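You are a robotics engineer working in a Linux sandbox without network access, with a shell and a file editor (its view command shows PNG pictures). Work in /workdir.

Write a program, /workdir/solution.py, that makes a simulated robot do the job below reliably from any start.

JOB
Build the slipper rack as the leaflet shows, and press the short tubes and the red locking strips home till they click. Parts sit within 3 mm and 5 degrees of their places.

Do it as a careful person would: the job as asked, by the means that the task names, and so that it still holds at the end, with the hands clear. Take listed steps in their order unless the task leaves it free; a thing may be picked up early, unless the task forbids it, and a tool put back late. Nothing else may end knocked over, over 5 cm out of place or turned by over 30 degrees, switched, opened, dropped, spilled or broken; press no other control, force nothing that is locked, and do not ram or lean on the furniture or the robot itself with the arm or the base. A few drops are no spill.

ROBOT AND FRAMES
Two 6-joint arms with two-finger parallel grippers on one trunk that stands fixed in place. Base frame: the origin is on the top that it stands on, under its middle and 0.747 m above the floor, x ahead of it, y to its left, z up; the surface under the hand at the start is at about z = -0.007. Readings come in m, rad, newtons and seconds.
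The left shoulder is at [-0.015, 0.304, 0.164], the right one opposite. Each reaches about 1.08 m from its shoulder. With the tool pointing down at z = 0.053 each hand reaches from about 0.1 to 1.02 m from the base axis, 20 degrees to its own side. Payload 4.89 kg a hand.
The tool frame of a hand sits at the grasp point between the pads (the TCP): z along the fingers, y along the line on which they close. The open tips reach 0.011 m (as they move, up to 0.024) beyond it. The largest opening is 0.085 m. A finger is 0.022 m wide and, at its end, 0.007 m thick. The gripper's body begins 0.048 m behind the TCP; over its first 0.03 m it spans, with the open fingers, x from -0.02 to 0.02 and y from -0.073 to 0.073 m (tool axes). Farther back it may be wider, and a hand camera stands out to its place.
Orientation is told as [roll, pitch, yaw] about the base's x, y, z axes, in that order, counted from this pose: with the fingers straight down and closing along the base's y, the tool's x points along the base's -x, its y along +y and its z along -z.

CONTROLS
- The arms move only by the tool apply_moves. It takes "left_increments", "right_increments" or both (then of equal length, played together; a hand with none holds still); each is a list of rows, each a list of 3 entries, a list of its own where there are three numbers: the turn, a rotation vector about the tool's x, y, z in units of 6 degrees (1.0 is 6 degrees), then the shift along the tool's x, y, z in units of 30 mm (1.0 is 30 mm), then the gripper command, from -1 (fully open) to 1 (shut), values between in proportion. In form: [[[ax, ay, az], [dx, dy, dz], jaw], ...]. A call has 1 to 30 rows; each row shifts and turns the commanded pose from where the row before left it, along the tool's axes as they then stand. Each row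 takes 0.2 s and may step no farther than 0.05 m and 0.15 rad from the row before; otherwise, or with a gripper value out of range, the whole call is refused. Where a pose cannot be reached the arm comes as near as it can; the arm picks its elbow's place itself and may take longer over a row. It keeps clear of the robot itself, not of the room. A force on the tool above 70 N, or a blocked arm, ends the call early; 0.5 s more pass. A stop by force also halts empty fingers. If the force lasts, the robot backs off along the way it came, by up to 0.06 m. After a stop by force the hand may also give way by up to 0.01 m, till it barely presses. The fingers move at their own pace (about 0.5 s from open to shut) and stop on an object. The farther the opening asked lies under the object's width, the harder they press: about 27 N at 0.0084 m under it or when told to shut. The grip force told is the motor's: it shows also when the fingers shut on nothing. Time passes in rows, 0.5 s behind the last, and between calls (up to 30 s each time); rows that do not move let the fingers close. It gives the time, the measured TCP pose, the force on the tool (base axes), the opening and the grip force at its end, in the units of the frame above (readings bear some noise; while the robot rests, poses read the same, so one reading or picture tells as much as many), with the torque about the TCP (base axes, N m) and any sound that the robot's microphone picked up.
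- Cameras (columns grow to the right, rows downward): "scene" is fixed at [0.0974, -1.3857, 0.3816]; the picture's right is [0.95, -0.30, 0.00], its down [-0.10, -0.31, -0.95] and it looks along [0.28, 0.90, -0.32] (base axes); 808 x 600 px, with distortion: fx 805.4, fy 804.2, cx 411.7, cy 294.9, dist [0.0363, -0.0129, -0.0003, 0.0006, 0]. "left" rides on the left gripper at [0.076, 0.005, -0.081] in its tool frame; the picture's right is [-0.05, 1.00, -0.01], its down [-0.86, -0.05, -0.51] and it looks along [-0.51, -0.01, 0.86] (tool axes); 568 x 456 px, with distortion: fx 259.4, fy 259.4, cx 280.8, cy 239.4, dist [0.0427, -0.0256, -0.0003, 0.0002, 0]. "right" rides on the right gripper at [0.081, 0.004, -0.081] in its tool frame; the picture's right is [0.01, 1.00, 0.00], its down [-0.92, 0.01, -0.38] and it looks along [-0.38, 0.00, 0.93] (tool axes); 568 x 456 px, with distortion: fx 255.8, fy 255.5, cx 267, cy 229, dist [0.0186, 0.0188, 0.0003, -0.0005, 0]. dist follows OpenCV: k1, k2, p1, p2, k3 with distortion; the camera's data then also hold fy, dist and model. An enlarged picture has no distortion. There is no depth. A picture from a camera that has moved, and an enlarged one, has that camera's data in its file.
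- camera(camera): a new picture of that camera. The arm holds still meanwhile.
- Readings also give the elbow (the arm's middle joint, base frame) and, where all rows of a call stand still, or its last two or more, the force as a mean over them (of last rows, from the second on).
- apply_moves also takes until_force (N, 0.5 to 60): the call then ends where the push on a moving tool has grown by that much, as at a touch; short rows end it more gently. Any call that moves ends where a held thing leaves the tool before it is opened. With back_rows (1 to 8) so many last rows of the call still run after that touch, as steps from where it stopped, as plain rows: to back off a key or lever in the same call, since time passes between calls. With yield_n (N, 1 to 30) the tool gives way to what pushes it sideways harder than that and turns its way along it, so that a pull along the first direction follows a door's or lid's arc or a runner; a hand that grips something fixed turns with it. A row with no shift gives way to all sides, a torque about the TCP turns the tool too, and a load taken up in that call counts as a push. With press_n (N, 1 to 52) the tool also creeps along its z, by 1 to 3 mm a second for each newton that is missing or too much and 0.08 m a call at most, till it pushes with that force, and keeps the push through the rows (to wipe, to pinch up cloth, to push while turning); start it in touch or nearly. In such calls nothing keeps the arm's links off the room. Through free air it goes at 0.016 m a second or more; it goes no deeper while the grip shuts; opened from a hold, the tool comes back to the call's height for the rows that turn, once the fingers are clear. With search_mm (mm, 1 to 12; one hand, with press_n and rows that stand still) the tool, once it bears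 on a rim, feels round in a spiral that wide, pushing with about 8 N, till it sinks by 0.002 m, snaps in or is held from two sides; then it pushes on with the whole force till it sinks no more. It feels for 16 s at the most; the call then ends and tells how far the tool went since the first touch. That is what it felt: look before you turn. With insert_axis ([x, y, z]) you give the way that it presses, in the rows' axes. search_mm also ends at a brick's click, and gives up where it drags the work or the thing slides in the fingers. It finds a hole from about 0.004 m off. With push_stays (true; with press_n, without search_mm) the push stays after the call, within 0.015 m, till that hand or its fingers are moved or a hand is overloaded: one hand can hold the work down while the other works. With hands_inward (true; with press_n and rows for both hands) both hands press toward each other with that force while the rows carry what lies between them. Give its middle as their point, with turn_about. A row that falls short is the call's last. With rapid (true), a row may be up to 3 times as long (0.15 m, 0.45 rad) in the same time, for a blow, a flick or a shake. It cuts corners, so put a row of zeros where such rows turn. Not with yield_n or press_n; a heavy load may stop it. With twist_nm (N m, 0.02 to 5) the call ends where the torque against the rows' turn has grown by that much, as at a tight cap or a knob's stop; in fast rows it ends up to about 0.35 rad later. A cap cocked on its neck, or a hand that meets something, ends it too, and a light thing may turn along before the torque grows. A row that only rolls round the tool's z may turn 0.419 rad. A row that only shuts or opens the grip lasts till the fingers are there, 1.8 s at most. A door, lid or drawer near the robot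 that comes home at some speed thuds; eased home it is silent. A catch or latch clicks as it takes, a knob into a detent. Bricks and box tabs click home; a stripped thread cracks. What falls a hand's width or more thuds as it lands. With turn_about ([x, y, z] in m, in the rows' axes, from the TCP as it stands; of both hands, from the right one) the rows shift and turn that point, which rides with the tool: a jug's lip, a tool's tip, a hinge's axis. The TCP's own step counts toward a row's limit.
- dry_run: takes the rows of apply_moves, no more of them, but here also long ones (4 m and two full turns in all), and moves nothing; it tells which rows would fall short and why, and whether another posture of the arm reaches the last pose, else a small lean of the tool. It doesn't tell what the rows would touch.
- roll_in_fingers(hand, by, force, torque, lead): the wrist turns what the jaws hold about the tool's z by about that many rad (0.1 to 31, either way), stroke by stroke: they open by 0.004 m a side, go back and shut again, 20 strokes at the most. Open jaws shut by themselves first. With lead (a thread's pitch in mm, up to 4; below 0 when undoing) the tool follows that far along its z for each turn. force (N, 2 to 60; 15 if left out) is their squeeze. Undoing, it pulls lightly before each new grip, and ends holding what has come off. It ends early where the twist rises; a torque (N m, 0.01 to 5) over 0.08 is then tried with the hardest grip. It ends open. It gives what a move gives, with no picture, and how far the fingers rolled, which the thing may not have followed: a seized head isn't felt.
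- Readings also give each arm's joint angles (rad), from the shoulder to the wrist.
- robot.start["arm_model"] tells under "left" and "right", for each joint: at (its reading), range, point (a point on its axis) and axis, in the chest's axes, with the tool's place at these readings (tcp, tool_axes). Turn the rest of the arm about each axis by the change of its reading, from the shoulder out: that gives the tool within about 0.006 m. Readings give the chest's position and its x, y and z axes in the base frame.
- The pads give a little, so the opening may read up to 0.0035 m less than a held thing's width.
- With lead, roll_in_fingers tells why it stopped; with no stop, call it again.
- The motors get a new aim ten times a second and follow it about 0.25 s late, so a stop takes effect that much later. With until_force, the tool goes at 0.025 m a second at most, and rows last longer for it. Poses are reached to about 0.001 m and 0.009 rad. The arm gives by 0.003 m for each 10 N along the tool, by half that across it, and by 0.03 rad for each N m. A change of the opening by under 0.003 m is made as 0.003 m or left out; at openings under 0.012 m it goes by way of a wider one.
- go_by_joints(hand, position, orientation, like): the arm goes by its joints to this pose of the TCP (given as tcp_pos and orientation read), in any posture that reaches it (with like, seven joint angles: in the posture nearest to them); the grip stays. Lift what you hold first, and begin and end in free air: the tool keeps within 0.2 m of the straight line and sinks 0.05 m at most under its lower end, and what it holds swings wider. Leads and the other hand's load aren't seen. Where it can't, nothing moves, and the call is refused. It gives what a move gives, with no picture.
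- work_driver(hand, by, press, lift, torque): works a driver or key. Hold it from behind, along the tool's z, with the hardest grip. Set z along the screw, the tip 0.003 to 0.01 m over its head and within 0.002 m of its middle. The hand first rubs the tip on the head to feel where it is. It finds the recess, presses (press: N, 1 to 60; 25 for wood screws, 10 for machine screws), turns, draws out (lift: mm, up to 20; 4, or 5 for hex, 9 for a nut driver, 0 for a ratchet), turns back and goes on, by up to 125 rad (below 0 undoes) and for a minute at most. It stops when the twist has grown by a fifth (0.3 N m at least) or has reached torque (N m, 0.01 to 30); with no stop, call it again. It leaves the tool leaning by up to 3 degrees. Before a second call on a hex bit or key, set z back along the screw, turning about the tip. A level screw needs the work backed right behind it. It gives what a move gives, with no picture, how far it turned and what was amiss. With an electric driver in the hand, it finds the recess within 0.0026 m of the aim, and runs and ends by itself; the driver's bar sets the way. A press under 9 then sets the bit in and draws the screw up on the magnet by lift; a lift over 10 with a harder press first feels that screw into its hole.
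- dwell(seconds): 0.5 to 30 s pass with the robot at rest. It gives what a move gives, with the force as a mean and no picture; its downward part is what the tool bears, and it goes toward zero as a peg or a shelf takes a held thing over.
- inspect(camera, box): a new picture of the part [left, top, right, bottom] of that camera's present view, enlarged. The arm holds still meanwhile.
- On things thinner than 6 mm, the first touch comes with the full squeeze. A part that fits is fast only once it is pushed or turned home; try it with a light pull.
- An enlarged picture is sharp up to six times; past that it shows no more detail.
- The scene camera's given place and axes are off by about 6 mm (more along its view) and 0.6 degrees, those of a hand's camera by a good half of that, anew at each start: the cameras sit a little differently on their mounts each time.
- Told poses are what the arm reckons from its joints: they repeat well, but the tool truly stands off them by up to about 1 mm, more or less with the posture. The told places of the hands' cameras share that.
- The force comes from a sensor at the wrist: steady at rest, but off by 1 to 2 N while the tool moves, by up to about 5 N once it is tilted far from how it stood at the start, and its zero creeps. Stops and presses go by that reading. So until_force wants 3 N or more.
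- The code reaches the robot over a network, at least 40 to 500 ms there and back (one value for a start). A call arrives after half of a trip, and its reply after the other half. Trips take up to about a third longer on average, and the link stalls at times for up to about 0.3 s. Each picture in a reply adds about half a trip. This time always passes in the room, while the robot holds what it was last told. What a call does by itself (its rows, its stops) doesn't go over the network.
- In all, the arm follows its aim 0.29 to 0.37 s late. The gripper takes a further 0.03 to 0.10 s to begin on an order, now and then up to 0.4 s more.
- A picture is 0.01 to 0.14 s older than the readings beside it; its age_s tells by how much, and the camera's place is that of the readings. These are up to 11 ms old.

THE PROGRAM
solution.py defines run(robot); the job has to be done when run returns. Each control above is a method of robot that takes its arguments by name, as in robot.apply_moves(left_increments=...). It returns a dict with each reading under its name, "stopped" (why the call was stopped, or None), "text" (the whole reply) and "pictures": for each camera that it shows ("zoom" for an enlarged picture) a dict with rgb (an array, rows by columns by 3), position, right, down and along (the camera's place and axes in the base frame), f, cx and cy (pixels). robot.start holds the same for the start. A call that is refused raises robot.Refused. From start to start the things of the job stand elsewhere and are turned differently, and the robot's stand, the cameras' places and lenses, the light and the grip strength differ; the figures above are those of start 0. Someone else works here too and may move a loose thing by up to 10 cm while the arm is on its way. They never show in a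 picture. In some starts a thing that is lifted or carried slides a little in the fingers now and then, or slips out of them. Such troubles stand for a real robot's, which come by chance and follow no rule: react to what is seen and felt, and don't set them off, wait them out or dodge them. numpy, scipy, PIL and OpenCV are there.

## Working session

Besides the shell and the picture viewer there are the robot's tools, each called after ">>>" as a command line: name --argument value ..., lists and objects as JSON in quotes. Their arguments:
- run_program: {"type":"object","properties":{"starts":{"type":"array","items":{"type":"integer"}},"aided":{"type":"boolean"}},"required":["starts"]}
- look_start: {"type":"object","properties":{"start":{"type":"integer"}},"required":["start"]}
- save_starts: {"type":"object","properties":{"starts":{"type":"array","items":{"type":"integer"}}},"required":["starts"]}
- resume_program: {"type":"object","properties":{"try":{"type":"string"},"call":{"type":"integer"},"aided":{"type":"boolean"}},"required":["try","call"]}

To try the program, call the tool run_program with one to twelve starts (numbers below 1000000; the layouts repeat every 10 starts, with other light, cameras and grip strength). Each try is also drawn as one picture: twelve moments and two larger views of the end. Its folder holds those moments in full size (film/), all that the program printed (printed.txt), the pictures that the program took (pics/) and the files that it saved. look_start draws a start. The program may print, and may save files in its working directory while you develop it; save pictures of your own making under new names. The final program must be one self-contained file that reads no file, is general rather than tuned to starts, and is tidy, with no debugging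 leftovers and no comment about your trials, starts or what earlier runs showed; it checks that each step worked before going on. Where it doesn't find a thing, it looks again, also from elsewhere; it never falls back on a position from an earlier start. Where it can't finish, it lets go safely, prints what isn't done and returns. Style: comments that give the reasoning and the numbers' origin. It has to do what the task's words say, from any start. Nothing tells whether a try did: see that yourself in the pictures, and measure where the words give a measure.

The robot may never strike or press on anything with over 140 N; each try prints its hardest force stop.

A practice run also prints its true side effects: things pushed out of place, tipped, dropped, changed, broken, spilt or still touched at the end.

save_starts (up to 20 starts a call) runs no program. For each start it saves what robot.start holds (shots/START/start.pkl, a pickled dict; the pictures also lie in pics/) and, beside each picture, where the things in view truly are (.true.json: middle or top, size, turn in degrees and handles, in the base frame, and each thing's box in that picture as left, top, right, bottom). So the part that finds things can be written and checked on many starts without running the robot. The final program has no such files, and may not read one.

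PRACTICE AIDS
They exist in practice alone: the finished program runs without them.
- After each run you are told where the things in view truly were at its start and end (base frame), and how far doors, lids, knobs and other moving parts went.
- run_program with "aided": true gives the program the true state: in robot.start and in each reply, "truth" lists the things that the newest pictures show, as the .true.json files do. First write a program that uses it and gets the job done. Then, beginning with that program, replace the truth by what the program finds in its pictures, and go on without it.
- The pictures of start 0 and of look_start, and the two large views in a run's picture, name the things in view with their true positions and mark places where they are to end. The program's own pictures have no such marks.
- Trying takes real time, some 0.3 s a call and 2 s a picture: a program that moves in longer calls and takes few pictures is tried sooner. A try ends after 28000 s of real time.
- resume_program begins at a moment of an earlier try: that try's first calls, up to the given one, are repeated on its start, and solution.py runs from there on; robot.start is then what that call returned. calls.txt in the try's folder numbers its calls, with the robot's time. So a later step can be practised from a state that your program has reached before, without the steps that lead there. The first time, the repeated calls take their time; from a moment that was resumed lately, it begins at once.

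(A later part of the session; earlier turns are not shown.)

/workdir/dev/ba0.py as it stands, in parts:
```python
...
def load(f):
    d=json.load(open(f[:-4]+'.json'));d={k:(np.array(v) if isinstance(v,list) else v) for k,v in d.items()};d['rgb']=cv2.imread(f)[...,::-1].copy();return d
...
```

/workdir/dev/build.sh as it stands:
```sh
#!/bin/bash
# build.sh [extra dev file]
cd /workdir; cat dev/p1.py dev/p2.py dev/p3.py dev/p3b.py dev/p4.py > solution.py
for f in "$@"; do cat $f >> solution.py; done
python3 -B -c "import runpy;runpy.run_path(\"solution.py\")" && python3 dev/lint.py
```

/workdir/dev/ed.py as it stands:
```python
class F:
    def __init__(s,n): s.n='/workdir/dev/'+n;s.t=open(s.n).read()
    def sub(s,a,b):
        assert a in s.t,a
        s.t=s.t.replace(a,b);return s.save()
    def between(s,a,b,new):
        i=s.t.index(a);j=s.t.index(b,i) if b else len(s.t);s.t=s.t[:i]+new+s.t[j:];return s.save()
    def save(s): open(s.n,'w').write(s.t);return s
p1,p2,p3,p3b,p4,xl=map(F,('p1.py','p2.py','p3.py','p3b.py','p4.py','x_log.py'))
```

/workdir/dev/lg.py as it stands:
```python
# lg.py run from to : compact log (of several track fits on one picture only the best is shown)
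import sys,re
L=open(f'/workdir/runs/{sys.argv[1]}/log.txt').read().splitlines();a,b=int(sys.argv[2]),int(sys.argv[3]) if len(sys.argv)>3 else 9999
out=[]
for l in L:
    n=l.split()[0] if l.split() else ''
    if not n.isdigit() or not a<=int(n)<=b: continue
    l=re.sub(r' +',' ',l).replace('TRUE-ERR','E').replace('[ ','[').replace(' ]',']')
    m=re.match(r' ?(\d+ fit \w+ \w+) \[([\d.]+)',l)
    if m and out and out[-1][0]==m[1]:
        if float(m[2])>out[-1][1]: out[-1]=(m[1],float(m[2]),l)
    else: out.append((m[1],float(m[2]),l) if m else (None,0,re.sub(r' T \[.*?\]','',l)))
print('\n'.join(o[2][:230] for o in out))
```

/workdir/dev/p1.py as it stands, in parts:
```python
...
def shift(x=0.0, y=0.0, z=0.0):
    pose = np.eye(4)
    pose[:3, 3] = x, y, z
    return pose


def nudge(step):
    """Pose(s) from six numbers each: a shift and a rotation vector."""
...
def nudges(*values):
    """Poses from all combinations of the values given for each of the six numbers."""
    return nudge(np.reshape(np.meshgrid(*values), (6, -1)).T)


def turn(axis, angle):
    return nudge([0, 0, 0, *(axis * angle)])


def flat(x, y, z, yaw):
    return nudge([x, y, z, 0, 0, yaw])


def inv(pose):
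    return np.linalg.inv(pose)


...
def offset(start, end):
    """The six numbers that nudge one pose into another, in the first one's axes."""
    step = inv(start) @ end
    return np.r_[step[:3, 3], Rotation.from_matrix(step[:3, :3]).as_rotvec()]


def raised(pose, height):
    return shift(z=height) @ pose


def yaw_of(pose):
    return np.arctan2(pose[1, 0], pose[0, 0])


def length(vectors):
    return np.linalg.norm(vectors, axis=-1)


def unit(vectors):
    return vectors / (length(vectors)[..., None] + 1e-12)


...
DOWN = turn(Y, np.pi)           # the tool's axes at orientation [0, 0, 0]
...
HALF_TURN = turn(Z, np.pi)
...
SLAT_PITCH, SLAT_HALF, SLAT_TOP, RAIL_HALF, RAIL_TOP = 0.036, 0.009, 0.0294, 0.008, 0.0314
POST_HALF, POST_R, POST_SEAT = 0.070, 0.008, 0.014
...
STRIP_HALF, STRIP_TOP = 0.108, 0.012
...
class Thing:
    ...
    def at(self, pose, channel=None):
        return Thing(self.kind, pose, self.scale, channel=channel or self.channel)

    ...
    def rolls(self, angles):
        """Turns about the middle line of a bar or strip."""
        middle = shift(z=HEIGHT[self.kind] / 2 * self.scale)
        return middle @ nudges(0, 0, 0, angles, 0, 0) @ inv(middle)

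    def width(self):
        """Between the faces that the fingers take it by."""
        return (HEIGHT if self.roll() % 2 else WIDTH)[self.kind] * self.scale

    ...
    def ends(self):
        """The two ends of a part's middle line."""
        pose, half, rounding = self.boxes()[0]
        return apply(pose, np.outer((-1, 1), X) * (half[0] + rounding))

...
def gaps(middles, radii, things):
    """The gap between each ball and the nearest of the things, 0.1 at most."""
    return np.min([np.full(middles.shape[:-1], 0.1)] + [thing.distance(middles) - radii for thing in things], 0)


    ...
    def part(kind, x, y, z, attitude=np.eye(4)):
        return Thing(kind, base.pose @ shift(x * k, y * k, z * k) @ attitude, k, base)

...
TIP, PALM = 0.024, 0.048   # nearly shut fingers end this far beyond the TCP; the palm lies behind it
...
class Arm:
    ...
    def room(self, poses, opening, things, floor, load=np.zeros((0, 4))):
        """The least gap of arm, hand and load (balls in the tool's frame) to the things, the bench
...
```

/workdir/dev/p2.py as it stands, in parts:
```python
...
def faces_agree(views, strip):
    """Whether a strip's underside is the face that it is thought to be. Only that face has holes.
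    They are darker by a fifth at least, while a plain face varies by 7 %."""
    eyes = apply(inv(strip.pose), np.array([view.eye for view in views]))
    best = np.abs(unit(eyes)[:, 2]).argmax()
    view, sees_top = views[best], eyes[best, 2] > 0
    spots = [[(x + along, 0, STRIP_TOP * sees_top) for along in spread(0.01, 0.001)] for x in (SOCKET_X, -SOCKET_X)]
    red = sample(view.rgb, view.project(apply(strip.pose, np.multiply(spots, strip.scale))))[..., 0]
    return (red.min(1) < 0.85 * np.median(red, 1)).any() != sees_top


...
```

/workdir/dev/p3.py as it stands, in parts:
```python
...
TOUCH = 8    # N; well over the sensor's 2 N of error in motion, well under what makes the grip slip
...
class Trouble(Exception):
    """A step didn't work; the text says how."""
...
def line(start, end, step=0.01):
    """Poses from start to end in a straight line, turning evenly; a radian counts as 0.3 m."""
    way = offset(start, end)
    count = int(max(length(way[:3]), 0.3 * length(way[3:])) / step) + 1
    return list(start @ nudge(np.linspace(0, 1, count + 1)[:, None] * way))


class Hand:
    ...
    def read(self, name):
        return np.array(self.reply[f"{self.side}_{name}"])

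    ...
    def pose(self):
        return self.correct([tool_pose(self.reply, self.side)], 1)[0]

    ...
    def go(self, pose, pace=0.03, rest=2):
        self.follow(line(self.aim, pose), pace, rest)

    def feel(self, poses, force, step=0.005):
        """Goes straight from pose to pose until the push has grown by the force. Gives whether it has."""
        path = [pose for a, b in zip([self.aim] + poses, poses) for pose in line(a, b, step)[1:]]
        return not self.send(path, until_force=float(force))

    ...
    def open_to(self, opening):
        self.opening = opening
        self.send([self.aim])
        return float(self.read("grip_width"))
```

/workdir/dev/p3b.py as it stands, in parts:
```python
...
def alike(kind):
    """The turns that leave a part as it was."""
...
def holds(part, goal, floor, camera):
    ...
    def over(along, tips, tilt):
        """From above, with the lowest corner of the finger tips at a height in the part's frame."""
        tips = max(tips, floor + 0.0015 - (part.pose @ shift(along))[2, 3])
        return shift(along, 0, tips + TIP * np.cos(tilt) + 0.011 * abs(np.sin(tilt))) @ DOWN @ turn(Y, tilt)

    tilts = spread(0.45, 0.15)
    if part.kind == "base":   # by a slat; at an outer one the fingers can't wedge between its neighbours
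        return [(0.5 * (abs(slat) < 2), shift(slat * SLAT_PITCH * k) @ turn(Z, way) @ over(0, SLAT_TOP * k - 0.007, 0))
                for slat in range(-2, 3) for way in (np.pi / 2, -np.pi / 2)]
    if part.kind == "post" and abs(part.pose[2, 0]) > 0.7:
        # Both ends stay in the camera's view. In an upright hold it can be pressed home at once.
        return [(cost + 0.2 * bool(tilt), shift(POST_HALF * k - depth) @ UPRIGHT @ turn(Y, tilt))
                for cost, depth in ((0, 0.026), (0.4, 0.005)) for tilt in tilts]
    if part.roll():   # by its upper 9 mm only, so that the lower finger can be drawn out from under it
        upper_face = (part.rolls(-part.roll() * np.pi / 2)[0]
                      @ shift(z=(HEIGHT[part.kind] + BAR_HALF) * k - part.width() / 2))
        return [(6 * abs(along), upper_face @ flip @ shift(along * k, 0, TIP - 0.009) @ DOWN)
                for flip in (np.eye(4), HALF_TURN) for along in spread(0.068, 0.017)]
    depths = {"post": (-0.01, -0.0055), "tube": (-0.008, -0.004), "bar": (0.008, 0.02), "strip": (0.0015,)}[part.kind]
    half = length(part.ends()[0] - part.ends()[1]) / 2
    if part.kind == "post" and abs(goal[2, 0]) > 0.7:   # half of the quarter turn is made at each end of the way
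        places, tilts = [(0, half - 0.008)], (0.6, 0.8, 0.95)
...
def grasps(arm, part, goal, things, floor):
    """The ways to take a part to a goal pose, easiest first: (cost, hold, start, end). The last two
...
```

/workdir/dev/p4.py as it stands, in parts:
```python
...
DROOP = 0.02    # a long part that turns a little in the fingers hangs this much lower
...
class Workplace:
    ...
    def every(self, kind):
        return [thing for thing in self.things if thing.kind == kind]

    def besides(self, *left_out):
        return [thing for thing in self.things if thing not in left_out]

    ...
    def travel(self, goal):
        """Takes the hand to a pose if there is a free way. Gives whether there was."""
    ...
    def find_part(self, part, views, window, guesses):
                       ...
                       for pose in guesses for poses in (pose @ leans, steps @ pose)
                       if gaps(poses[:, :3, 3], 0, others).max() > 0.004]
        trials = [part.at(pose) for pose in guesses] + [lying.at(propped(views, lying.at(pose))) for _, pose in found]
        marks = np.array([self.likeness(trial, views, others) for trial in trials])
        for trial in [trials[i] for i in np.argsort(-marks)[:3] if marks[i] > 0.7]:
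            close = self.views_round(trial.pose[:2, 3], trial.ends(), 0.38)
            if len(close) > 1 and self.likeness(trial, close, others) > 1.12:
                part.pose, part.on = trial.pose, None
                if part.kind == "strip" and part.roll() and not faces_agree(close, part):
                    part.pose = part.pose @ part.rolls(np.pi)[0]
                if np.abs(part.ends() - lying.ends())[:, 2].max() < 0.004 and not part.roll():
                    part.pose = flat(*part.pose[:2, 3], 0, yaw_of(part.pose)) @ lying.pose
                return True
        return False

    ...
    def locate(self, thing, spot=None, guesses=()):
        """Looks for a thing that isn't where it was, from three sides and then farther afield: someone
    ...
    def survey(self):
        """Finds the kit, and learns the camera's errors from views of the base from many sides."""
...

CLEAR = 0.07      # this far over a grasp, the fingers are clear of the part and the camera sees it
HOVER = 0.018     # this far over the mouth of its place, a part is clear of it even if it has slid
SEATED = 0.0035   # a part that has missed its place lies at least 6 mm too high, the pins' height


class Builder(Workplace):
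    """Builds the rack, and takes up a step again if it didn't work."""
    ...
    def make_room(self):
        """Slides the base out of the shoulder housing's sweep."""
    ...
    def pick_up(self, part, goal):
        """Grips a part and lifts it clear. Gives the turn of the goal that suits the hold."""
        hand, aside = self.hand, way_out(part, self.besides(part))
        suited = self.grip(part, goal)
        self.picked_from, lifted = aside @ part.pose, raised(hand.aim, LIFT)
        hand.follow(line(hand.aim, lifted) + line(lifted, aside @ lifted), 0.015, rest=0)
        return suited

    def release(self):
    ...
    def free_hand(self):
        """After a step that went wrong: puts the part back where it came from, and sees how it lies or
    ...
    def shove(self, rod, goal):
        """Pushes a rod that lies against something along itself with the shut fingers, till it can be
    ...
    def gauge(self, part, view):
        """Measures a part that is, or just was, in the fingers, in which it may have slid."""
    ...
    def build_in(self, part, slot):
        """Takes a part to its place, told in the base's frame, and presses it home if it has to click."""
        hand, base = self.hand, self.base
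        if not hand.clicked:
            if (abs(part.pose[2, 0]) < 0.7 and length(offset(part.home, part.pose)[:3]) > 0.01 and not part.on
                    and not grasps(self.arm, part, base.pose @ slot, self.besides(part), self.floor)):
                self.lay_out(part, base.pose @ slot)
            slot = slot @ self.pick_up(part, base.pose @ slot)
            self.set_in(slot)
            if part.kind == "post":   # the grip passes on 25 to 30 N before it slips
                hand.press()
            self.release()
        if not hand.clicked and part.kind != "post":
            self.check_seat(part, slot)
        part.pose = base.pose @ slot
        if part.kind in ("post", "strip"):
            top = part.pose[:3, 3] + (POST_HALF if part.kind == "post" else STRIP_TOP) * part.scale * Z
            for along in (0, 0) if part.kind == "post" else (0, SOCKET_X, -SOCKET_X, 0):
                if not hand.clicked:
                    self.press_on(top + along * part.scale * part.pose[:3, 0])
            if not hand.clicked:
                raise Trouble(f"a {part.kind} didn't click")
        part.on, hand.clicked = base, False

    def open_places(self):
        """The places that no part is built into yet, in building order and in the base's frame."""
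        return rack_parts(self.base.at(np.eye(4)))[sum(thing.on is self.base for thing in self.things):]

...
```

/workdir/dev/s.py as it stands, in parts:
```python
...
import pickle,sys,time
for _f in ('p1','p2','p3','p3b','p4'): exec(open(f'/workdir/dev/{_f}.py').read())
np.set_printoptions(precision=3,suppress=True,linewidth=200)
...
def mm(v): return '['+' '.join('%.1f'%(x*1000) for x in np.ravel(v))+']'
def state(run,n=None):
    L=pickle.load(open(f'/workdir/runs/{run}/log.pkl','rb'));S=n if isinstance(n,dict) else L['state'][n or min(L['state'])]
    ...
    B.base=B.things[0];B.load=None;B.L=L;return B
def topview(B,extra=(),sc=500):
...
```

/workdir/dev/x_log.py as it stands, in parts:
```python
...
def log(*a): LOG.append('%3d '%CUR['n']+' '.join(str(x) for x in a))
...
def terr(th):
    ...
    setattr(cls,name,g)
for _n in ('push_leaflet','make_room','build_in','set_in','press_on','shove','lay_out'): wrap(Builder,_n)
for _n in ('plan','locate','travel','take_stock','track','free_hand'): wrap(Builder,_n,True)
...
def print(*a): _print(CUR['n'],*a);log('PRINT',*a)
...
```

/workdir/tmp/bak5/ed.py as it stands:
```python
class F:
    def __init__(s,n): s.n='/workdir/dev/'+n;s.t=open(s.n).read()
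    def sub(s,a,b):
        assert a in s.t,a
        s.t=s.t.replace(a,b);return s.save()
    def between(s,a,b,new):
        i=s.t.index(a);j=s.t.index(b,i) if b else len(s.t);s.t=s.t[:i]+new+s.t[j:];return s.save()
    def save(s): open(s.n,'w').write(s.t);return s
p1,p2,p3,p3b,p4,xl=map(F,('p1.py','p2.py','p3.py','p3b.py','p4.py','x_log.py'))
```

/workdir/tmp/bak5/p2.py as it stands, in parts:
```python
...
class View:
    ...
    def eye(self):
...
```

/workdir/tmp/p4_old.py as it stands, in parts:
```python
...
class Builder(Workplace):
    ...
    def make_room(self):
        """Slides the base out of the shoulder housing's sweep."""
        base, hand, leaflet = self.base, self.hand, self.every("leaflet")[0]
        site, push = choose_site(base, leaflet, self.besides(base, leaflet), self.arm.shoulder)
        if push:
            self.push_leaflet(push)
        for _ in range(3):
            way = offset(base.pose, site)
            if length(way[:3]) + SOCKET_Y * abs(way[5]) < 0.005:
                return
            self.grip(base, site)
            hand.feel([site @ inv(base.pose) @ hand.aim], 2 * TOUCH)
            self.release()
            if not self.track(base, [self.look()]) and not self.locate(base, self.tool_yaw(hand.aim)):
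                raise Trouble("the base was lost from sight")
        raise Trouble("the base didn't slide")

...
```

```bash
cd /workdir; for r in 042_start63 042_start60; do echo $r; grep -E "LAB|PRINT|lay_out|FAILED" runs/$r/log.txt | grep -v "slipped out" | cut -c1-140; done
```

```text
042_start63
 47 LAB round 0 roll 0 TRUE-ERR [0.2 0.8 0.5]
 58 LAB drop 0.0 [115.1 -804.0 192.1]
 83 LAB round 1 roll 0 TRUE-ERR [-0.4 1.0 5.7]
 94 LAB drop 0.5644063518704587 [111.6 -807.8 276.7]
119 LAB round 2 roll 0 TRUE-ERR [-0.3 0.7 6.2] tilt 180
130 LAB drop 0.8809113476854301 [102.2 -818.3 225.1]
151   FAILED travel [317.3 -1065.1 256.6]
155 LAB round 3 roll 0 TRUE-ERR [-1.1 1.5 -2.5] tilt 180
166 LAB drop 0.0 [97.0 -865.0 251.6]
191 LAB round 4 roll 0 TRUE-ERR [-2.5 2.0 0.5] tilt 180
202 LAB drop -0.776353556063331 [104.5 -834.2 264.2]
227 LAB round 5 roll 0 TRUE-ERR [0.0 0.8 0.5]
238 LAB drop 0.7461276580123797 [110.9 -811.3 273.2]
251   FAILED track strip 
263 LAB round 6 roll 0 TRUE-ERR [-1.2 1.5 0.5]
263 > lay_out strip [364.7 -523.2 154.2]
263 LAB laid roll 0 TRUE-ERR [-1.2 1.5 0.5]
263 PRINT no grasp of a strip is within reach
263 LAB round 7 roll 0 TRUE-ERR [-1.2 1.5 0.5]
263 > lay_out strip [364.7 -523.2 154.2]
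263 LAB laid roll 0 TRUE-ERR [-1.2 1.5 0.5]
263 PRINT no grasp of a strip is within reach
263 LAB round 8 roll 0 TRUE-ERR [-1.2 1.5 0.5]
263 > lay_out strip [364.7 -523.2 154.2]
263 LAB laid roll 0 TRUE-ERR [-1.2 1.5 0.5]
263 PRINT no grasp of a strip is within reach
263 LAB round 9 roll 0 TRUE-ERR [-1.2 1.5 0.5]
263 > lay_out strip [364.7 -523.2 154.2]
263 LAB laid roll 0 TRUE-ERR [-1.2 1.5 0.5]
263 PRINT no grasp of a strip is within reach
263 LAB round 10 roll 0 TRUE-ERR [-1.2 1.5 0.5]
263 > lay_out strip [364.7 -523.2 154.2]
263 LAB laid roll 0 TRUE-ERR [-1.2 1.5 0.5]
263 PRINT no grasp of a strip is within reach
263 LAB round 11 roll 0 TRUE-ERR [-1.2 1.5 0.5]
263 > lay_out strip [364.7 -523.2 154.2]
263 LAB laid roll 0 TRUE-ERR [-1.2 1.5 0.5]
263 PRINT no grasp of a strip is within reach
264 PRINT Not built in: post, post, post, post, bar, bar, tube, tube, tube, tube, tube, strip, strip.
042_start60
 42 LAB round 0 roll 0 TRUE-ERR [-0.1 -0.1 -0.6]
 53 LAB drop 0.0 [409.0 -845.2 218.1]
 70   FAILED travel [503.4 -1013.0 264.9]
 74 LAB round 1 roll 0 TRUE-ERR [-0.3 0.1 -0.6]
 85 LAB drop 0.6514512580932359 [444.4 -846.3 256.7]
106 LAB round 2 roll 0 TRUE-ERR [0.2 0.5 -0.6] tilt 180
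106 > lay_out strip [391.3 -540.6 177.6]
144 LAB laid roll 0 TRUE-ERR [0.1 0.5 -0.6] tilt 180
155 LAB drop -0.5597695407995369 [407.9 -844.7 227.9]
176 LAB round 3 roll 0 
176 > lay_out strip [391.3 -540.6 177.6]
215 LAB laid roll 0 TRUE-ERR [-0.0 0.3 -0.6] tilt 180
226 LAB drop 0.0 [407.3 -844.9 273.6]
247 LAB round 4 roll 0 
258 LAB drop -0.7499524069888057 [406.5 -852.5 248.7]
279 LAB round 5 roll 0 
279 > lay_out strip [391.3 -540.6 177.6]
279 PRINT no grasp of a strip is within reach
279 LAB round 6 roll 0 
279 > lay_out strip [391.3 -540.6 177.6]
279 PRINT no grasp of a strip is within reach
279 LAB round 7 roll 0 
279 > lay_out strip [391.3 -540.6 177.6]
279 PRINT no grasp of a strip is within reach
279 LAB round 8 roll 0 
279 > lay_out strip [391.3 -540.6 177.6]
279 PRINT no grasp of a strip is within reach
279 LAB round 9 roll 0 
279 > lay_out strip [391.3 -540.6 177.6]
279 PRINT no grasp of a strip is within reach
279 LAB round 10 roll 0 
279 > lay_out strip [391.3 -540.6 177.6]
279 PRINT no grasp of a strip is within reach
279 LAB round 11 roll 0 
279 > lay_out strip [391.3 -540.6 177.6]
279 PRINT no grasp of a strip is within reach
280 PRINT Not built in: post, post, post, post, bar, bar, tube, tube, tube, tube, tube, strip, strip.
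```

```bash
cd /workdir; cat > tmp/b4.py <<'E'
exec(open('/workdir/dev/s.py').read())
from PIL import Image
ims=[]
for run,n,pic in (('042_start63',263,243),('042_start60',279,262)):
    B=state(run,n);ims.append(topview(B,[B.every('strip')[0]]))
    import glob
    f=sorted(glob.glob(f'/workdir/runs/{run}/pics/*_right.png'),key=lambda f:abs(int(f.split('/')[-1][:3])-pic))[0];print(f)
    im=cv2.imread(f);im=cv2.resize(im,(480,385));ims.append(np.vstack([im,np.zeros((650-385,480,3),np.uint8)]))
    print([mm(t.pose[:3,3]) for t in B.every('strip')],B.every('strip')[0].pose)
cv2.imwrite('/workdir/tmp/a.png',np.hstack(ims))
E
python3 tmp/b4.py
```

```text
/workdir/runs/042_start63/pics/242_right.png
['[196.8 -746.5 -9.2]', '[167.0 -866.6 -9.2]'] [[-1.     0.023  0.     0.197]
 [-0.023 -1.     0.    -0.746]
 [ 0.     0.     1.    -0.009]
 [ 0.     0.     0.     1.   ]]
/workdir/runs/042_start60/pics/262_right.png
['[436.0 -782.2 -7.1]', '[438.3 -746.5 -7.1]'] [[ 0.97  -0.241  0.     0.436]
 [ 0.241  0.97   0.    -0.782]
 [ 0.     0.     1.    -0.007]
 [ 0.     0.     0.     1.   ]]
```

View /workdir/tmp/a.png

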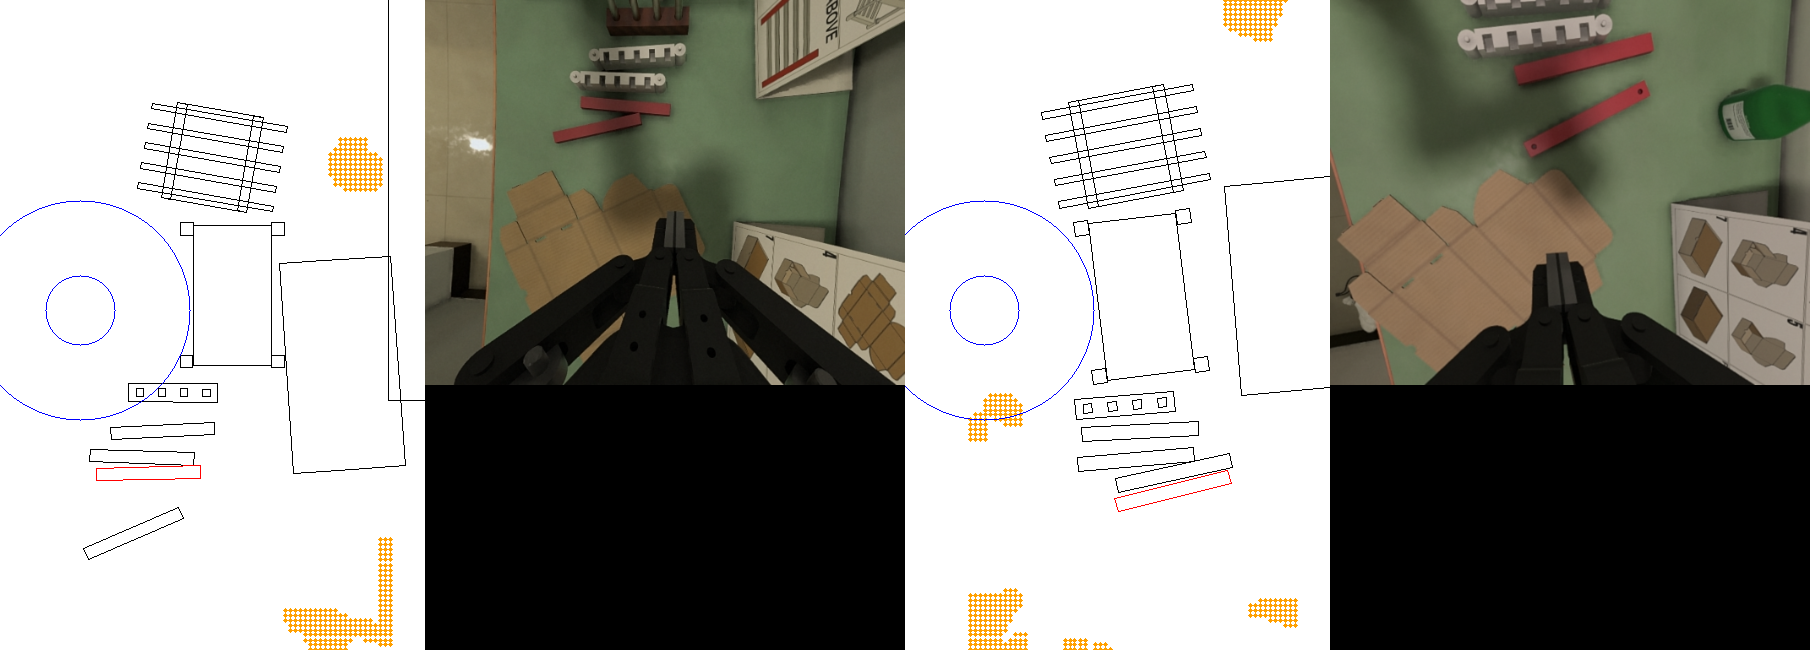

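```bash
cd /workdir; python3 - <<'E'
exec(open('dev/ed.py').read())
p4.between('''    def shove(self, rod, goal):''','''    def gauge(self''','''    def shove(self, part, goal):
        """Pushes a part that lies against something along itself with the shut fingers, till it can be
        taken to the goal."""
        hand, others = self.hand, self.besides(part)
        hand.open_to(0)
        for distance, (back, front) in itertools.product(np.arange(0.03, 0.2, 0.03), (part.ends(), part.ends()[::-1])):
            way = unit(front - back)
            shoved = part.at(shift(*distance * way) @ part.pose)
            if (gaps(np.linspace(front, front + distance * way, 20), part.width() / 2, others).min() < -0.004
                    or not grasps(self.arm, shoved, goal, others, self.floor)):
                continue
            starts = [flat(*back - 0.02 * way + aside * np.cross(Z, way), yaw_of(part.pose) + yaw) @ DOWN
                      @ shift(z=0.002 - TIP) for aside in (0, 0.007, -0.007) for yaw in np.arange(4) * np.pi / 2]
            path = max((line(raised(start, CLEAR), start) + [shift(*(distance + 0.02) * way) @ start]
                        for start in starts), key=lambda path: self.room(path + line(*path[-2:]), part))
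            if self.room(path + line(*path[-2:]), part) > 0 and self.travel(path[0]):
                hand.feel(path[-2:], TOUCH)
                hand.go(raised(hand.aim, CLEAR))
                part.pose = shoved.pose
                return self.locate(part)

    def lay_over(self, pose):
        """Stands the strip in the hand on its free end, in a pose that leans over backward, and lays it
        down from there. The hand can't turn so far, but the bench turns the strip in the fingers."""
        hand, strip, k = self.hand, self.load, self.load.scale
        foot, pads = shift(-STRIP_HALF * k), shift(STRIP_HALF * k - 0.019, 0, 0.004)
        steps = np.linspace(0, 1, 16)
        poses = pose @ foot @ nudges(0, 0, 0, 0, (LEAN - 0.04) * steps, 0) @ inv(foot)
        path = poses @ pads @ nudges(0, 0, 0, 0, -1.9 * steps, 0) @ inv(pads) @ self.hold   # it ends nearly upright
        if not self.travel(raised(path[0], 0.02)):
            raise Trouble("there is no room to turn a strip over")
        if not hand.feel(list(path), 2 * TOUCH):
            self.hold = inv(poses[-1]) @ path[-1]
        self.release()
        self.locate(strip)

    def lay_out(self, part, goal):
        """Lays a stray part the right way up, and where the hand has room to take it as its goal needs:
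        back where it was at first or, if the hand has to be at a steep slant, up on the base's slats."""
        k, roll, poses = part.scale, part.roll(), [thing.home for thing in self.every(part.kind)]
        if part.kind == "post":
            poses = self.base.pose @ nudges((0, -0.02, 0.02), (0, -0.06, 0.06), (SLAT_TOP + POST_R) * k, 0, 0,
                                            (1, -1, 0.5, -0.5, 0))
        elif part.kind == "bar" and roll:   # set on its edge, turned by over 0.92 rad, it tips onto the next face
            poses = (self.base.pose @ nudges(0, (0.09 * k, 0.075 * k, -0.09 * k), SLAT_TOP * k + 0.01, 0, 0, (0, np.pi))
                     @ part.rolls(roll * np.pi / 2 - 1.04 * np.sign(roll)))
        elif roll:   # a strip tips from its edge at 0.43 rad; from its back, it is turned end over end
            attitude = (shift(-STRIP_HALF * k) @ turn(Y, -LEAN) @ shift(STRIP_HALF * k) if roll == 2
                        else raised(part.rolls(roll * (np.pi / 2 - 0.65))[0], 0.01))
            poses = [pose @ same @ attitude for pose in poses for same in alike("strip")]
        others = self.besides(part)
        poses = [pose for pose in poses if gaps(np.linspace(*part.at(pose).ends(), 9), 0, others).min() > -0.001
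                 and (roll or grasps(self.arm, part.at(pose), goal, others, self.floor))]
        XX

''')
E
python3 - <<'E'
import time,sys
sys.argv=['']
src=open('/workdir/dev/s.py').read()
exec(src.replace("exec(open(f'/workdir/dev/{_f}.py').read())","exec(open(f'/workdir/dev/{_f}.py').read().replace('        XX','        pass'))"))
B=state('040_start118',105);part=[t for t in B.every('post') if not t.on][0];goal=B.base.pose@B.open_places()[0].pose
t=time.time();g=grasps(B.arm,part,goal,B.besides(part),B.floor);print(time.time()-t,len(g))
pose=B.base.pose@nudge([0,0,.037,0,0,1]);t=time.time();g=grasps(B.arm,part,pose,B.besides(part),B.floor);print(time.time()-t,len(g))
E
```

```text
0.4775876998901367 0
1.894263744354248 2
```

```bash
cd /workdir; python3 - <<'E'
exec(open('dev/ed.py').read())
p4.sub('''        taken to the goal."""
        hand, others = self.hand, self.besides(part)
''','''        taken to the goal. Gives whether there was a way to."""
        hand, others = self.hand, self.besides(part)
''')
p4.sub('''                part.pose = shoved.pose
                return self.locate(part)
''','''                part.pose = shoved.pose
                self.locate(part)
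                return True
        return False
''')
p4.between('''    def lay_over(self, pose):''','''    def gauge(self''','''    def lay_over(self, pose):
        """Stands the strip in the hand on its free end, in a pose that leans over backward, and lays it
        down from there. The hand can't turn so far, but the bench turns the strip in the fingers."""
        hand, half, steps = self.hand, STRIP_HALF * self.load.scale, np.linspace(0, 1, 16)
        foot, pads = shift(-half), shift(half - 0.019, 0, 0.004)   # where bench and fingers touch it
        poses = pose @ foot @ nudges(0, 0, 0, 0, (STRIP_LEAN - 0.04) * steps, 0) @ inv(foot)
        path = poses @ pads @ nudges(0, 0, 0, 0, -1.9 * steps, 0) @ inv(pads) @ self.hold   # ends nearly upright
        if (self.arm.room(path, self.load.width(), self.besides(self.load), self.floor) > 0
                and self.travel(raised(path[0], DROOP))):
            hand.feel(list(path), 2 * TOUCH)
            last = length((path - hand.pose)[:, :3, 3]).argmin()
            self.picked_from, self.hold = poses[last], inv(poses[last]) @ path[last]

    def lay_out(self, part, goal):
        """One step toward a stray part's lying the right way up, and where the hand has room to take it
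        as its goal needs: where it was at first or, for a steeply slanted hand, up on the base's slats."""
        k, roll, others = part.scale, part.roll(), self.besides(part)
        poses = [thing.home @ flip for thing in self.every(part.kind) for flip in (np.eye(4), HALF_TURN)]
        slant = np.eye(4)   # in which it is set down
        if part.kind == "post":
            poses = self.base.pose @ nudges((0, -0.02, 0.02), (0, -0.06, 0.06), (SLAT_TOP + POST_R) * k, 0, 0,
                                            (1, -1, 0.5, -0.5, 0))
        elif part.kind == "bar" and roll:   # set on its edge, turned by over 0.92 rad, it tips onto the next face
            poses = self.base.pose @ nudges(0, (0.09 * k, 0.075 * k, -0.09 * k), SLAT_TOP * k, 0, 0, (0, np.pi))
            slant = raised(part.rolls(roll * np.pi / 2 - 1.04 * np.sign(roll))[0], 0.01)
        elif roll % 2:   # a strip that stands on its edge does so at 0.43 rad
            slant = raised(part.rolls(roll * (np.pi / 2 - 0.65))[0], 0.01)
        elif roll:       # one that lies on its back is turned end over end
            slant = shift(-STRIP_HALF * k) @ turn(Y, -STRIP_LEAN) @ shift(STRIP_HALF * k)
        for pose in poses:
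            laid, pose = part.at(pose), pose @ slant
            if (gaps(np.linspace(*laid.ends(), 9), 0, others).min() < -0.001
                    or not grasps(self.arm, laid, goal, others, self.floor)):
                continue
            if grasps(self.arm, part, pose, others, self.floor):
                self.picked_from = pose @ self.pick_up(part, pose)
                if part.kind == "strip" and roll == 2:
                    self.lay_over(pose)
                return self.free_hand()
            if self.shove(part, pose):
                return

''')
p4.between('''            if (abs(part.pose[2, 0]) < 0.7 and length(offset(part.home''','''            slot = slot @ self.pick_up''','''            for _ in range(3):
                if self.awkward(part, base.pose @ slot):
                    self.lay_out(part, base.pose @ slot)
''')
p4.sub('''    def shove(self, part, goal):''','''    def awkward(self, part, goal):
        """Whether a part has come to lie so that it can't be taken straight to the goal."""
        strayed = part.roll() or length(offset(part.home, part.pose)[:3]) > 0.01
        return (strayed and not part.on and abs(part.pose[2, 0]) < 0.7
                and not grasps(self.arm, part, goal, self.besides(part), self.floor))

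    def shove(self, part, goal):''')
p4.sub('''CLEAR = 0.07      # this far over a grasp, the fingers are clear of the part and the camera sees it
HOVER = 0.018     # this far over the mouth of its place, a part is clear of it even if it has slid
SEATED = 0.0035   # a part that has missed its place lies at least 6 mm too high, the pins' height
''','''CLEAR = 0.07       # this far over a grasp, the fingers are clear of the part and the camera sees it
HOVER = 0.018      # this far over the mouth of its place, a part is clear of it even if it has slid
SEATED = 0.0035    # a part that has missed its place lies at least 6 mm too high, the pins' height
STRIP_LEAN = 1.3   # the hand's tilt, about 0.9 either way, leaves this much of half a turn undone
''')
p4.sub('''part.kind == "strip" and part.roll() and not faces_agree''','''part.kind == "strip" and not faces_agree''')
p2.sub("np.median(red, 1)).any() != sees_top","np.median(red, 1)).all() != sees_top")
p3b.sub('''    if part.roll():   # by its upper''','''    if part.kind == "strip" and part.roll() == 2:   # by an end, to turn it end over end
        return [(0, part.rolls(np.pi)[0] @ over(STRIP_HALF * k - 0.008, 0.0015, tilt)) for tilt in (0.8, 0.95)]
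    if part.roll():   # by its upper''')
xl.sub("'shove','lay_out')","'shove','lay_out','lay_over')")
E
cat > dev/x_lab.py <<'E'

# ---- dev: drop strips over and over, with the usual recovery
def lab(self):
    self.survey();self.make_room();hand=self.hand;rng=np.random.default_rng(int(abs(self.floor)*1e8))
    goal=self.base.pose@self.open_places()[-2].pose;part=min(self.every('strip'),key=lambda t:t.pose[1,3])
    for i in range(14):
        try:
            self.free_hand();log('LAB round',i,'roll',part.roll(),terr(part))
            for _ in range(3):
                if self.awkward(part,goal): self.lay_out(part,goal);log('LAB laid','roll',part.roll(),terr(part))
            self.pick_up(part,goal)
            low=i%2;r=rng.uniform(*((1.1,1.22) if low else (.55,.8)))*rng.choice((-1,1))
            top=raised(hand.aim,rng.uniform(.02,.05) if low else rng.uniform(.16,.22));top[:2,3]+=(part.home-part.pose)[:2,3]+(0,-.02)
            if not (self.travel(top@turn(X,r)) or self.travel(top@turn(X,-r))): self.travel(top);r=0
            hand.holds=False;hand.open_to(.085)
            if low: hand.go(hand.aim@shift(z=-.02)@turn(X,-.6*np.sign(hand.aim[2,1])*np.sign(top[2,2])),.04)
            hand.holds=True;log('LAB drop %.2f'%r,mm(hand.aim[:3,3]));hand.open_to(0)
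        except Trouble as t:
            log('PRINT',t)
            if 'no grasp' in str(t): return
Builder.build=lab
E
dev/build.sh dev/x_log.py dev/x_lab.py; cat > tmp/b5.py <<'E'
exec(open('/workdir/dev/s.py').read())
import glob,re
for f in sorted(glob.glob('/workdir/runs/03[5-8]*/log.txt')+glob.glob('/workdir/runs/04[02]*/log.txt')):
    run=f.split('/')[-2]
    for n,kind in dict.fromkeys(re.findall(r'(\d+) > lay_out (\w+)',open(f).read())):
        try: B=state(run,int(n))
        except KeyError: continue
        goal=B.base.pose@[p for p in B.open_places() if p.kind==kind][0].pose
        for part in [t for t in B.every(kind) if B.awkward(t,goal)][:1]:
            B.pick_up=lambda p,g:print('  pick',mm((inv(B.base.pose)@g)[:3,3]),end='') or np.eye(4);B.free_hand=lambda:0;B.shove=lambda p,g:print('  shove',end='') or True
            print(run,n,kind,part.roll(),end='');B.lay_out(part,goal);print()
E
python3 tmp/b5.py
```

```text
NO ATTR {'append', 'TOP', 'CELL'}
lines 1719 long []
037_start66 369 bar 1  pick [-0.0 95.6 40.8]
038_start63 249 post 0  shove
038_start63 472 bar 1  pick [0.0 94.8 40.5]
040_start118 105 post 0  pick [0.0 -0.0 38.9]
042_start60 279 strip 0  shove
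042_start63 263 strip 0
```

>>> run_program --starts '[64,67]' --aided true

```text
start 64: the program ran to its end; ended at 695 s after 429 calls; force stops 8, the hardest at 301 N; side effects: none; picture: runs/043_start64/film.png
truly, at the start (base frame, m): slipper rack base middle [0.293, -0.43, 0.01], turned -85.0 degrees; side bar middle [0.245, -0.705, 0.011], turned -88.0 degrees; side bar middle [0.247, -0.75, 0.011], turned -90.0 degrees; long tube middle [0.386, -0.051, 0.008], turned 178.0 degrees; long tube middle [0.385, -0.091, 0.008], turned 178.0 degrees; long tube middle [0.384, -0.134, 0.008], turned 178.0 degrees; long tube middle [0.383, -0.173, 0.008], turned 178.0 degrees; long tube middle [0.382, -0.213, 0.008], turned 178.0 degrees; short tube middle [0.219, -0.648, 0.064], turned 130.0 degrees; short tube middle [0.264, -0.646, 0.064], turned 6.0 degrees; short tube middle [0.308, -0.644, 0.064], turned -36.0 degrees; short tube middle [0.353, -0.642, 0.064], turned -161.0 degrees; locking strip middle [0.287, -0.812, -0.003], turned -92.0 degrees; locking strip middle [0.286, -0.946, -0.003], turned -114.0 degrees; shoe cleaner spray middle [0.559, -0.994, 0.104], turned -71.0 degrees; shine brush middle [0.33, 0.039, 0.014], turned 21.0 degrees
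truly, at the end (base frame, m): slipper rack base middle [0.365, -0.415, 0.01], turned -94.0 degrees; side bar middle [0.245, -0.705, 0.011], turned -88.0 degrees; side bar middle [0.247, -0.75, 0.011], turned -90.0 degrees; long tube middle [0.386, -0.051, 0.008], turned 178.0 degrees; long tube middle [0.385, -0.091, 0.008], turned 178.0 degrees; long tube middle [0.384, -0.134, 0.008], turned 178.0 degrees; long tube middle [0.383, -0.173, 0.008], turned 178.0 degrees; long tube middle [0.382, -0.213, 0.008], turned 178.0 degrees; short tube middle [0.219, -0.648, 0.064], turned 130.0 degrees; short tube middle [0.264, -0.646, 0.064], turned 6.0 degrees; short tube middle [0.306, -0.639, 0.064], turned -37.0 degrees; short tube middle [0.353, -0.642, 0.064], turned -161.0 degrees; locking strip middle [0.288, -0.808, -0.003], turned -92.0 degrees; locking strip middle [0.313, -0.914, -0.003], turned -123.0 degrees; kitchen roll middle [0.565, 0.12, 0.106], turned 177.0 degrees; shoe cleaner spray middle [0.568, -0.986, 0.104], turned -101.0 degrees
truly, parts that move: brown mailer left lid wing turns from 90 (shut) to 0 (open) degrees: 0 at the start, 0 to 0 on the way, 0 at the end; brown mailer tuck flap turns from 90 (shut) to 0 (open) degrees: -0 at the start, -0 to -0 on the way, -0 at the end; brown mailer left back ear turns from 90 (shut) to 0 (open) degrees: 0 at the start, 0 to 0 on the way, 0 at the end
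429 Not built in: post, post, post, post, bar, bar, tube, tube, tube, tube, tube, strip, strip.
429 calls 429 real 647s

start 67: the program ran to its end; ended at 444 s after 260 calls; force stops 0; side effects: rack strip was dropped, not set down; picture: runs/043_start67/film.png
truly, at the start (base frame, m): slipper rack base middle [0.318, -0.366, 0.014], turned -76.0 degrees; side bar middle [0.363, -0.641, 0.014], turned -90.0 degrees; side bar middle [0.389, -0.689, 0.014], turned -88.0 degrees; long tube middle [0.245, 0.02, 0.012], turned -179.0 degrees; long tube middle [0.245, -0.019, 0.012], turned -179.0 degrees; long tube middle [0.246, -0.059, 0.012], turned -179.0 degrees; long tube middle [0.247, -0.097, 0.012], turned -179.0 degrees; long tube middle [0.248, -0.136, 0.012], turned -179.0 degrees; short tube middle [0.281, -0.587, 0.065], turned -9.0 degrees; short tube middle [0.324, -0.585, 0.065], turned 167.0 degrees; short tube middle [0.366, -0.583, 0.065], turned -26.0 degrees; short tube middle [0.409, -0.582, 0.065], turned 24.0 degrees; locking strip middle [0.314, -0.747, 0.001], turned -91.0 degrees; locking strip middle [0.35, -0.866, 0.001], turned -125.0 degrees; tube holder middle [0.345, -0.584, 0.007], turned -88.0 degrees; leaflet middle [0.594, -0.366, 0.128], turned -89.0 degrees
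truly, at the end (base frame, m): slipper rack base middle [0.354, -0.347, 0.014], turned -76.0 degrees; side bar middle [0.363, -0.641, 0.014], turned -90.0 degrees; side bar middle [0.389, -0.689, 0.014], turned -88.0 degrees; long tube middle [0.245, 0.02, 0.012], turned -179.0 degrees; long tube middle [0.245, -0.019, 0.012], turned -179.0 degrees; long tube middle [0.246, -0.059, 0.012], turned -179.0 degrees; long tube middle [0.247, -0.097, 0.012], turned -179.0 degrees; long tube middle [0.248, -0.136, 0.012], turned -179.0 degrees; short tube middle [0.281, -0.587, 0.065], turned -9.0 degrees; short tube middle [0.324, -0.585, 0.065], turned 167.0 degrees; short tube middle [0.366, -0.583, 0.065], turned -26.0 degrees; short tube middle [0.409, -0.582, 0.065], turned 24.0 degrees; locking strip middle [0.314, -0.746, 0.001], turned -91.0 degrees; locking strip middle [0.39, -0.831, 0.001], turned -126.0 degrees; brown mailer left lid wing middle [0.417, -1.092, -0.003], turned to 0.0 degrees (shut 90.0, open 0.0); brown mailer left back ear middle [0.32, -1.063, -0.003], turned to 0.0 degrees (shut 90.0, open 0.0)
truly, parts that move: brown mailer left back ear turns from 90 (shut) to 0 (open) degrees: 0 at the start, 0 to 0 on the way, 0 at the end; brown mailer left wall top turns from 90 (shut) to 0 (open) degrees: 0 at the start, 0 to 0 on the way, 0 at the end; brown mailer left inner wall turns from 90 (shut) to 0 (open) degrees: 0 at the start, 0 to 0 on the way, 0 at the end; brown mailer left lid wing turns from 90 (shut) to 0 (open) degrees: 0 at the start, 0 to 0 on the way, 0 at the end
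260 Not built in: post, post, post, post, bar, bar, tube, tube, tube, tube, tube, strip, strip.
260 calls 260 real 428s
```

```bash
cd /workdir; for r in 043_start64 043_start67; do echo $r; grep -E "LAB|PRINT|lay_o|shove|FAILED" runs/$r/log.txt | grep -v "slipped out" | sed 's/TRUE-ERR//; s/LAB //; s/ \[[0-9.]* -[0-9.]\{5,\} [0-9.]*\]//' | tr '\n' ';'; done
```

```text
043_start64
 47 round 0 roll 0  [-1.5 -0.0 0.5]; 58 drop 0.58; 75 round 1 roll 0  [-0.9 0.4 0.5]; 88 drop -1.20;106 round 2 roll 0  [-1.5 -0.2 0.5];117 drop 0.61;134 round 3 roll 0  [0.6 0.8 0.5];147 PRINT the arm was stopped on its way (stopped in row 1 (right hand): the force on the tool passed its limit at 99 N (the readings are from after the stop); the commanded pose is now the measured one);149 PRINT the arm was stopped on its way (stopped in row 3 (right hand): the force on the tool passed its limit at 250 N (the readings are from after the stop); the commanded pose is now the measured one);151 PRINT the arm was stopped on its way (stopped in row 3 (right hand): the force on the tool passed its limit at 142 N (the readings are from after the stop); the commanded pose is now the measured one);153 PRINT the arm was stopped on its way (stopped in row 3 (right hand): the force on the tool passed its limit at 222 N (the readings are from after the stop); the commanded pose is now the measured one);155 PRINT the arm was stopped on its way (stopped in row 3 (right hand): the force on the tool passed its limit at 97 N (the readings are from after the stop); the commanded pose is now the measured one);157 PRINT the arm was stopped on its way (stopped in row 3 (right hand): the force on the tool passed its limit at 210 N (the readings are from after the stop); the commanded pose is now the measured one);159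 PRINT the arm was stopped on its way (stopped in row 3 (right hand): the force on the tool passed its limit at 96 N (the readings are from after the stop); the commanded pose is now the measured one);191 round 10 roll 2 ;191 > lay_out strip;200 > lay_over;236 laid roll 0  [-1.3 -0.3 0.5];247 drop 0.57;264 round 11 roll 2  [-0.8 -0.1 0.4] tilt 180;264 > lay_out strip;272 > lay_over;308 laid roll 0  [-1.2 -0.4 0.5];321 drop 1.17;338 round 12 roll 2  [-1.4 0.1 1.0] tilt 180;338 > lay_out strip;346 > lay_over;382 laid roll 0  [-1.6 0.1 0.5];393 drop -0.74;414 round 13 roll 0  [-1.1 0.1 1.1] tilt 7;427 drop 1.15;429 PRINT Not built in: post, post, post, post, bar, bar, tube, tube, tube, tube, tube, strip, strip.;043_start67
 42 round 0 roll 0  [-1.0 -1.0 0.4]; 54 drop 0.63; 75 round 1 roll 2  [-1.1 -1.1 0.0] tilt 180; 75 > lay_out strip; 83 > lay_over;114 laid roll 0  [-0.7 0.1 0.4];127 drop -1.18;148 round 2 roll 0  [-2.0 -1.1 0.4];159 drop -0.57;180 round 3 roll 2 ;180 > lay_out strip;188 > lay_over;219 laid roll 0  [-0.6 0.4 0.4];227   FAILED travel;232 drop 1.16;253 round 4 roll 2  [-1.0 -0.8 0.0] tilt 180;253 > lay_out strip;253 > shove strip;254   FAILED shove strip;254 > shove strip;255   FAILED shove strip;255 laid roll 2  [-1.0 -0.8 0.0] tilt 180;255 > lay_out strip;255 > shove strip;256   FAILED shove strip;256 > shove strip;257   FAILED shove strip;257 laid roll 2  [-1.0 -0.8 0.0] tilt 180;257 > lay_out strip;257 > shove strip;258   FAILED shove strip;258 > shove strip;259   FAILED shove strip;259 laid roll 2  [-1.0 -0.8 0.0] tilt 180;259 PRINT no grasp of a strip is within reach;260 PRINT Not built in: post, post, post, post, bar, bar, tube, tube, tube, tube, tube, strip, strip.;
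```

```bash
cd /workdir; cat > tmp/b4.py <<'E'
exec(open('/workdir/dev/s.py').read())
import glob
ims=[]
for run,n,pic in (('043_start64',191,10),('043_start67',253,240)):
    B=state(run,n);ims.append(topview(B,[t for t in B.every('strip') if t.roll()]))
    f=sorted(glob.glob(f'/workdir/runs/{run}/pics/*_right.png'),key=lambda f:abs(int(f.split('/')[-1][:3])-pic))[0];print(f)
    im=cv2.imread(f);im=cv2.resize(im,(400,321));ims.append(np.vstack([im,np.zeros((650-321,400,3),np.uint8)]))
    for f in B.L['finds']: print(f['n'],[(t['centre'],t.get('turn')) for t in f['truth'] if 'spray' in t['name']],end=';')
cv2.imwrite('/workdir/tmp/a.png',np.hstack(ims))
E
python3 tmp/b4.py; python3 dev/lg.py 043_start64 264 300 | cut -c1-150
```

```text
264 find strip True 1.67 [290.1 -924.4 -7.6] | 1.67 [290.2 -924.5 -7.8] | 1.67 [290.2 -924.5 -7.8] | 1.63 [290.2 -924.5 -7.9]
264 close 260 1.69 [0.98 0.89] [290.2 -924.1 -8.4] E [-0.8 -0.1 0.4] tilt 180
264 locate strip None [0.7 22.4 11.5 3136.0 105.6 -1.8] E [-0.8 -0.1 0.4] tilt 180
264 LAB round 11 roll 2 E [-0.8 -0.1 0.4] tilt 180
264 > lay_out strip [355.8 -548.1 156.6]
266 hold [96.3 -0.0 -12.8] stance [[-2.02, 0.38, -0.01, -0.12, 0.63, 1.42], [-1.22, 0.68, 0.17, -0.72, 2.16, 2.58]]
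269 fit track strip [0.97] [0.7 -0.1 0.0 -0.0 -0.0 0.0] E [-0.1 -0.2 0.4] tilt 180 
270 mv [200.7 -890.2 15.0] F [1.9 -0.6 1.2] w [34.8] 
272 > lay_over [214.4 -914.5 92.3]
276 mv [327.4 -965.3 135.8] F [0.4 -0.4 2.5] w [25.2] 
277 mv [370.7 -984.4 33.8] F [-1.1 0.3 2.] w [25.2] 
278 mv [371.9 -985.7 19.5] F [-0.9 0.3 2.] w [25.2] 
282 mv [371.1 -985.5 17.0] F [-0.6 0.3 1.4] w [25.2] row 11 : F by as muc
300 fit track holder [1. 1. 1.] [0.1 0.1 0.0 -0.0 0.0 -0.2] 
300 fit track bar [1. 1. 1.] [0.1 0.1 -0.0 0.0 0.0 -0.0] E [-1.0 0.1 0.0] 
300 fit track strip [1. 0.68 1.] [0.2 -0.2 -0.0 0.0 0.0 0.6] E [-0.6 0.6 0.5] 
300 truly [('[286.0 -947.0 -3.0]', 0)]Traceback (most recent call last):
  File "/workdir/tmp/b4.py", line 5, in <module>
    B=state(run,n);ims.append(topview(B,[t for t in B.every('strip') if t.roll()]))
  File "<string>", line 8, in state
KeyError: 191
```

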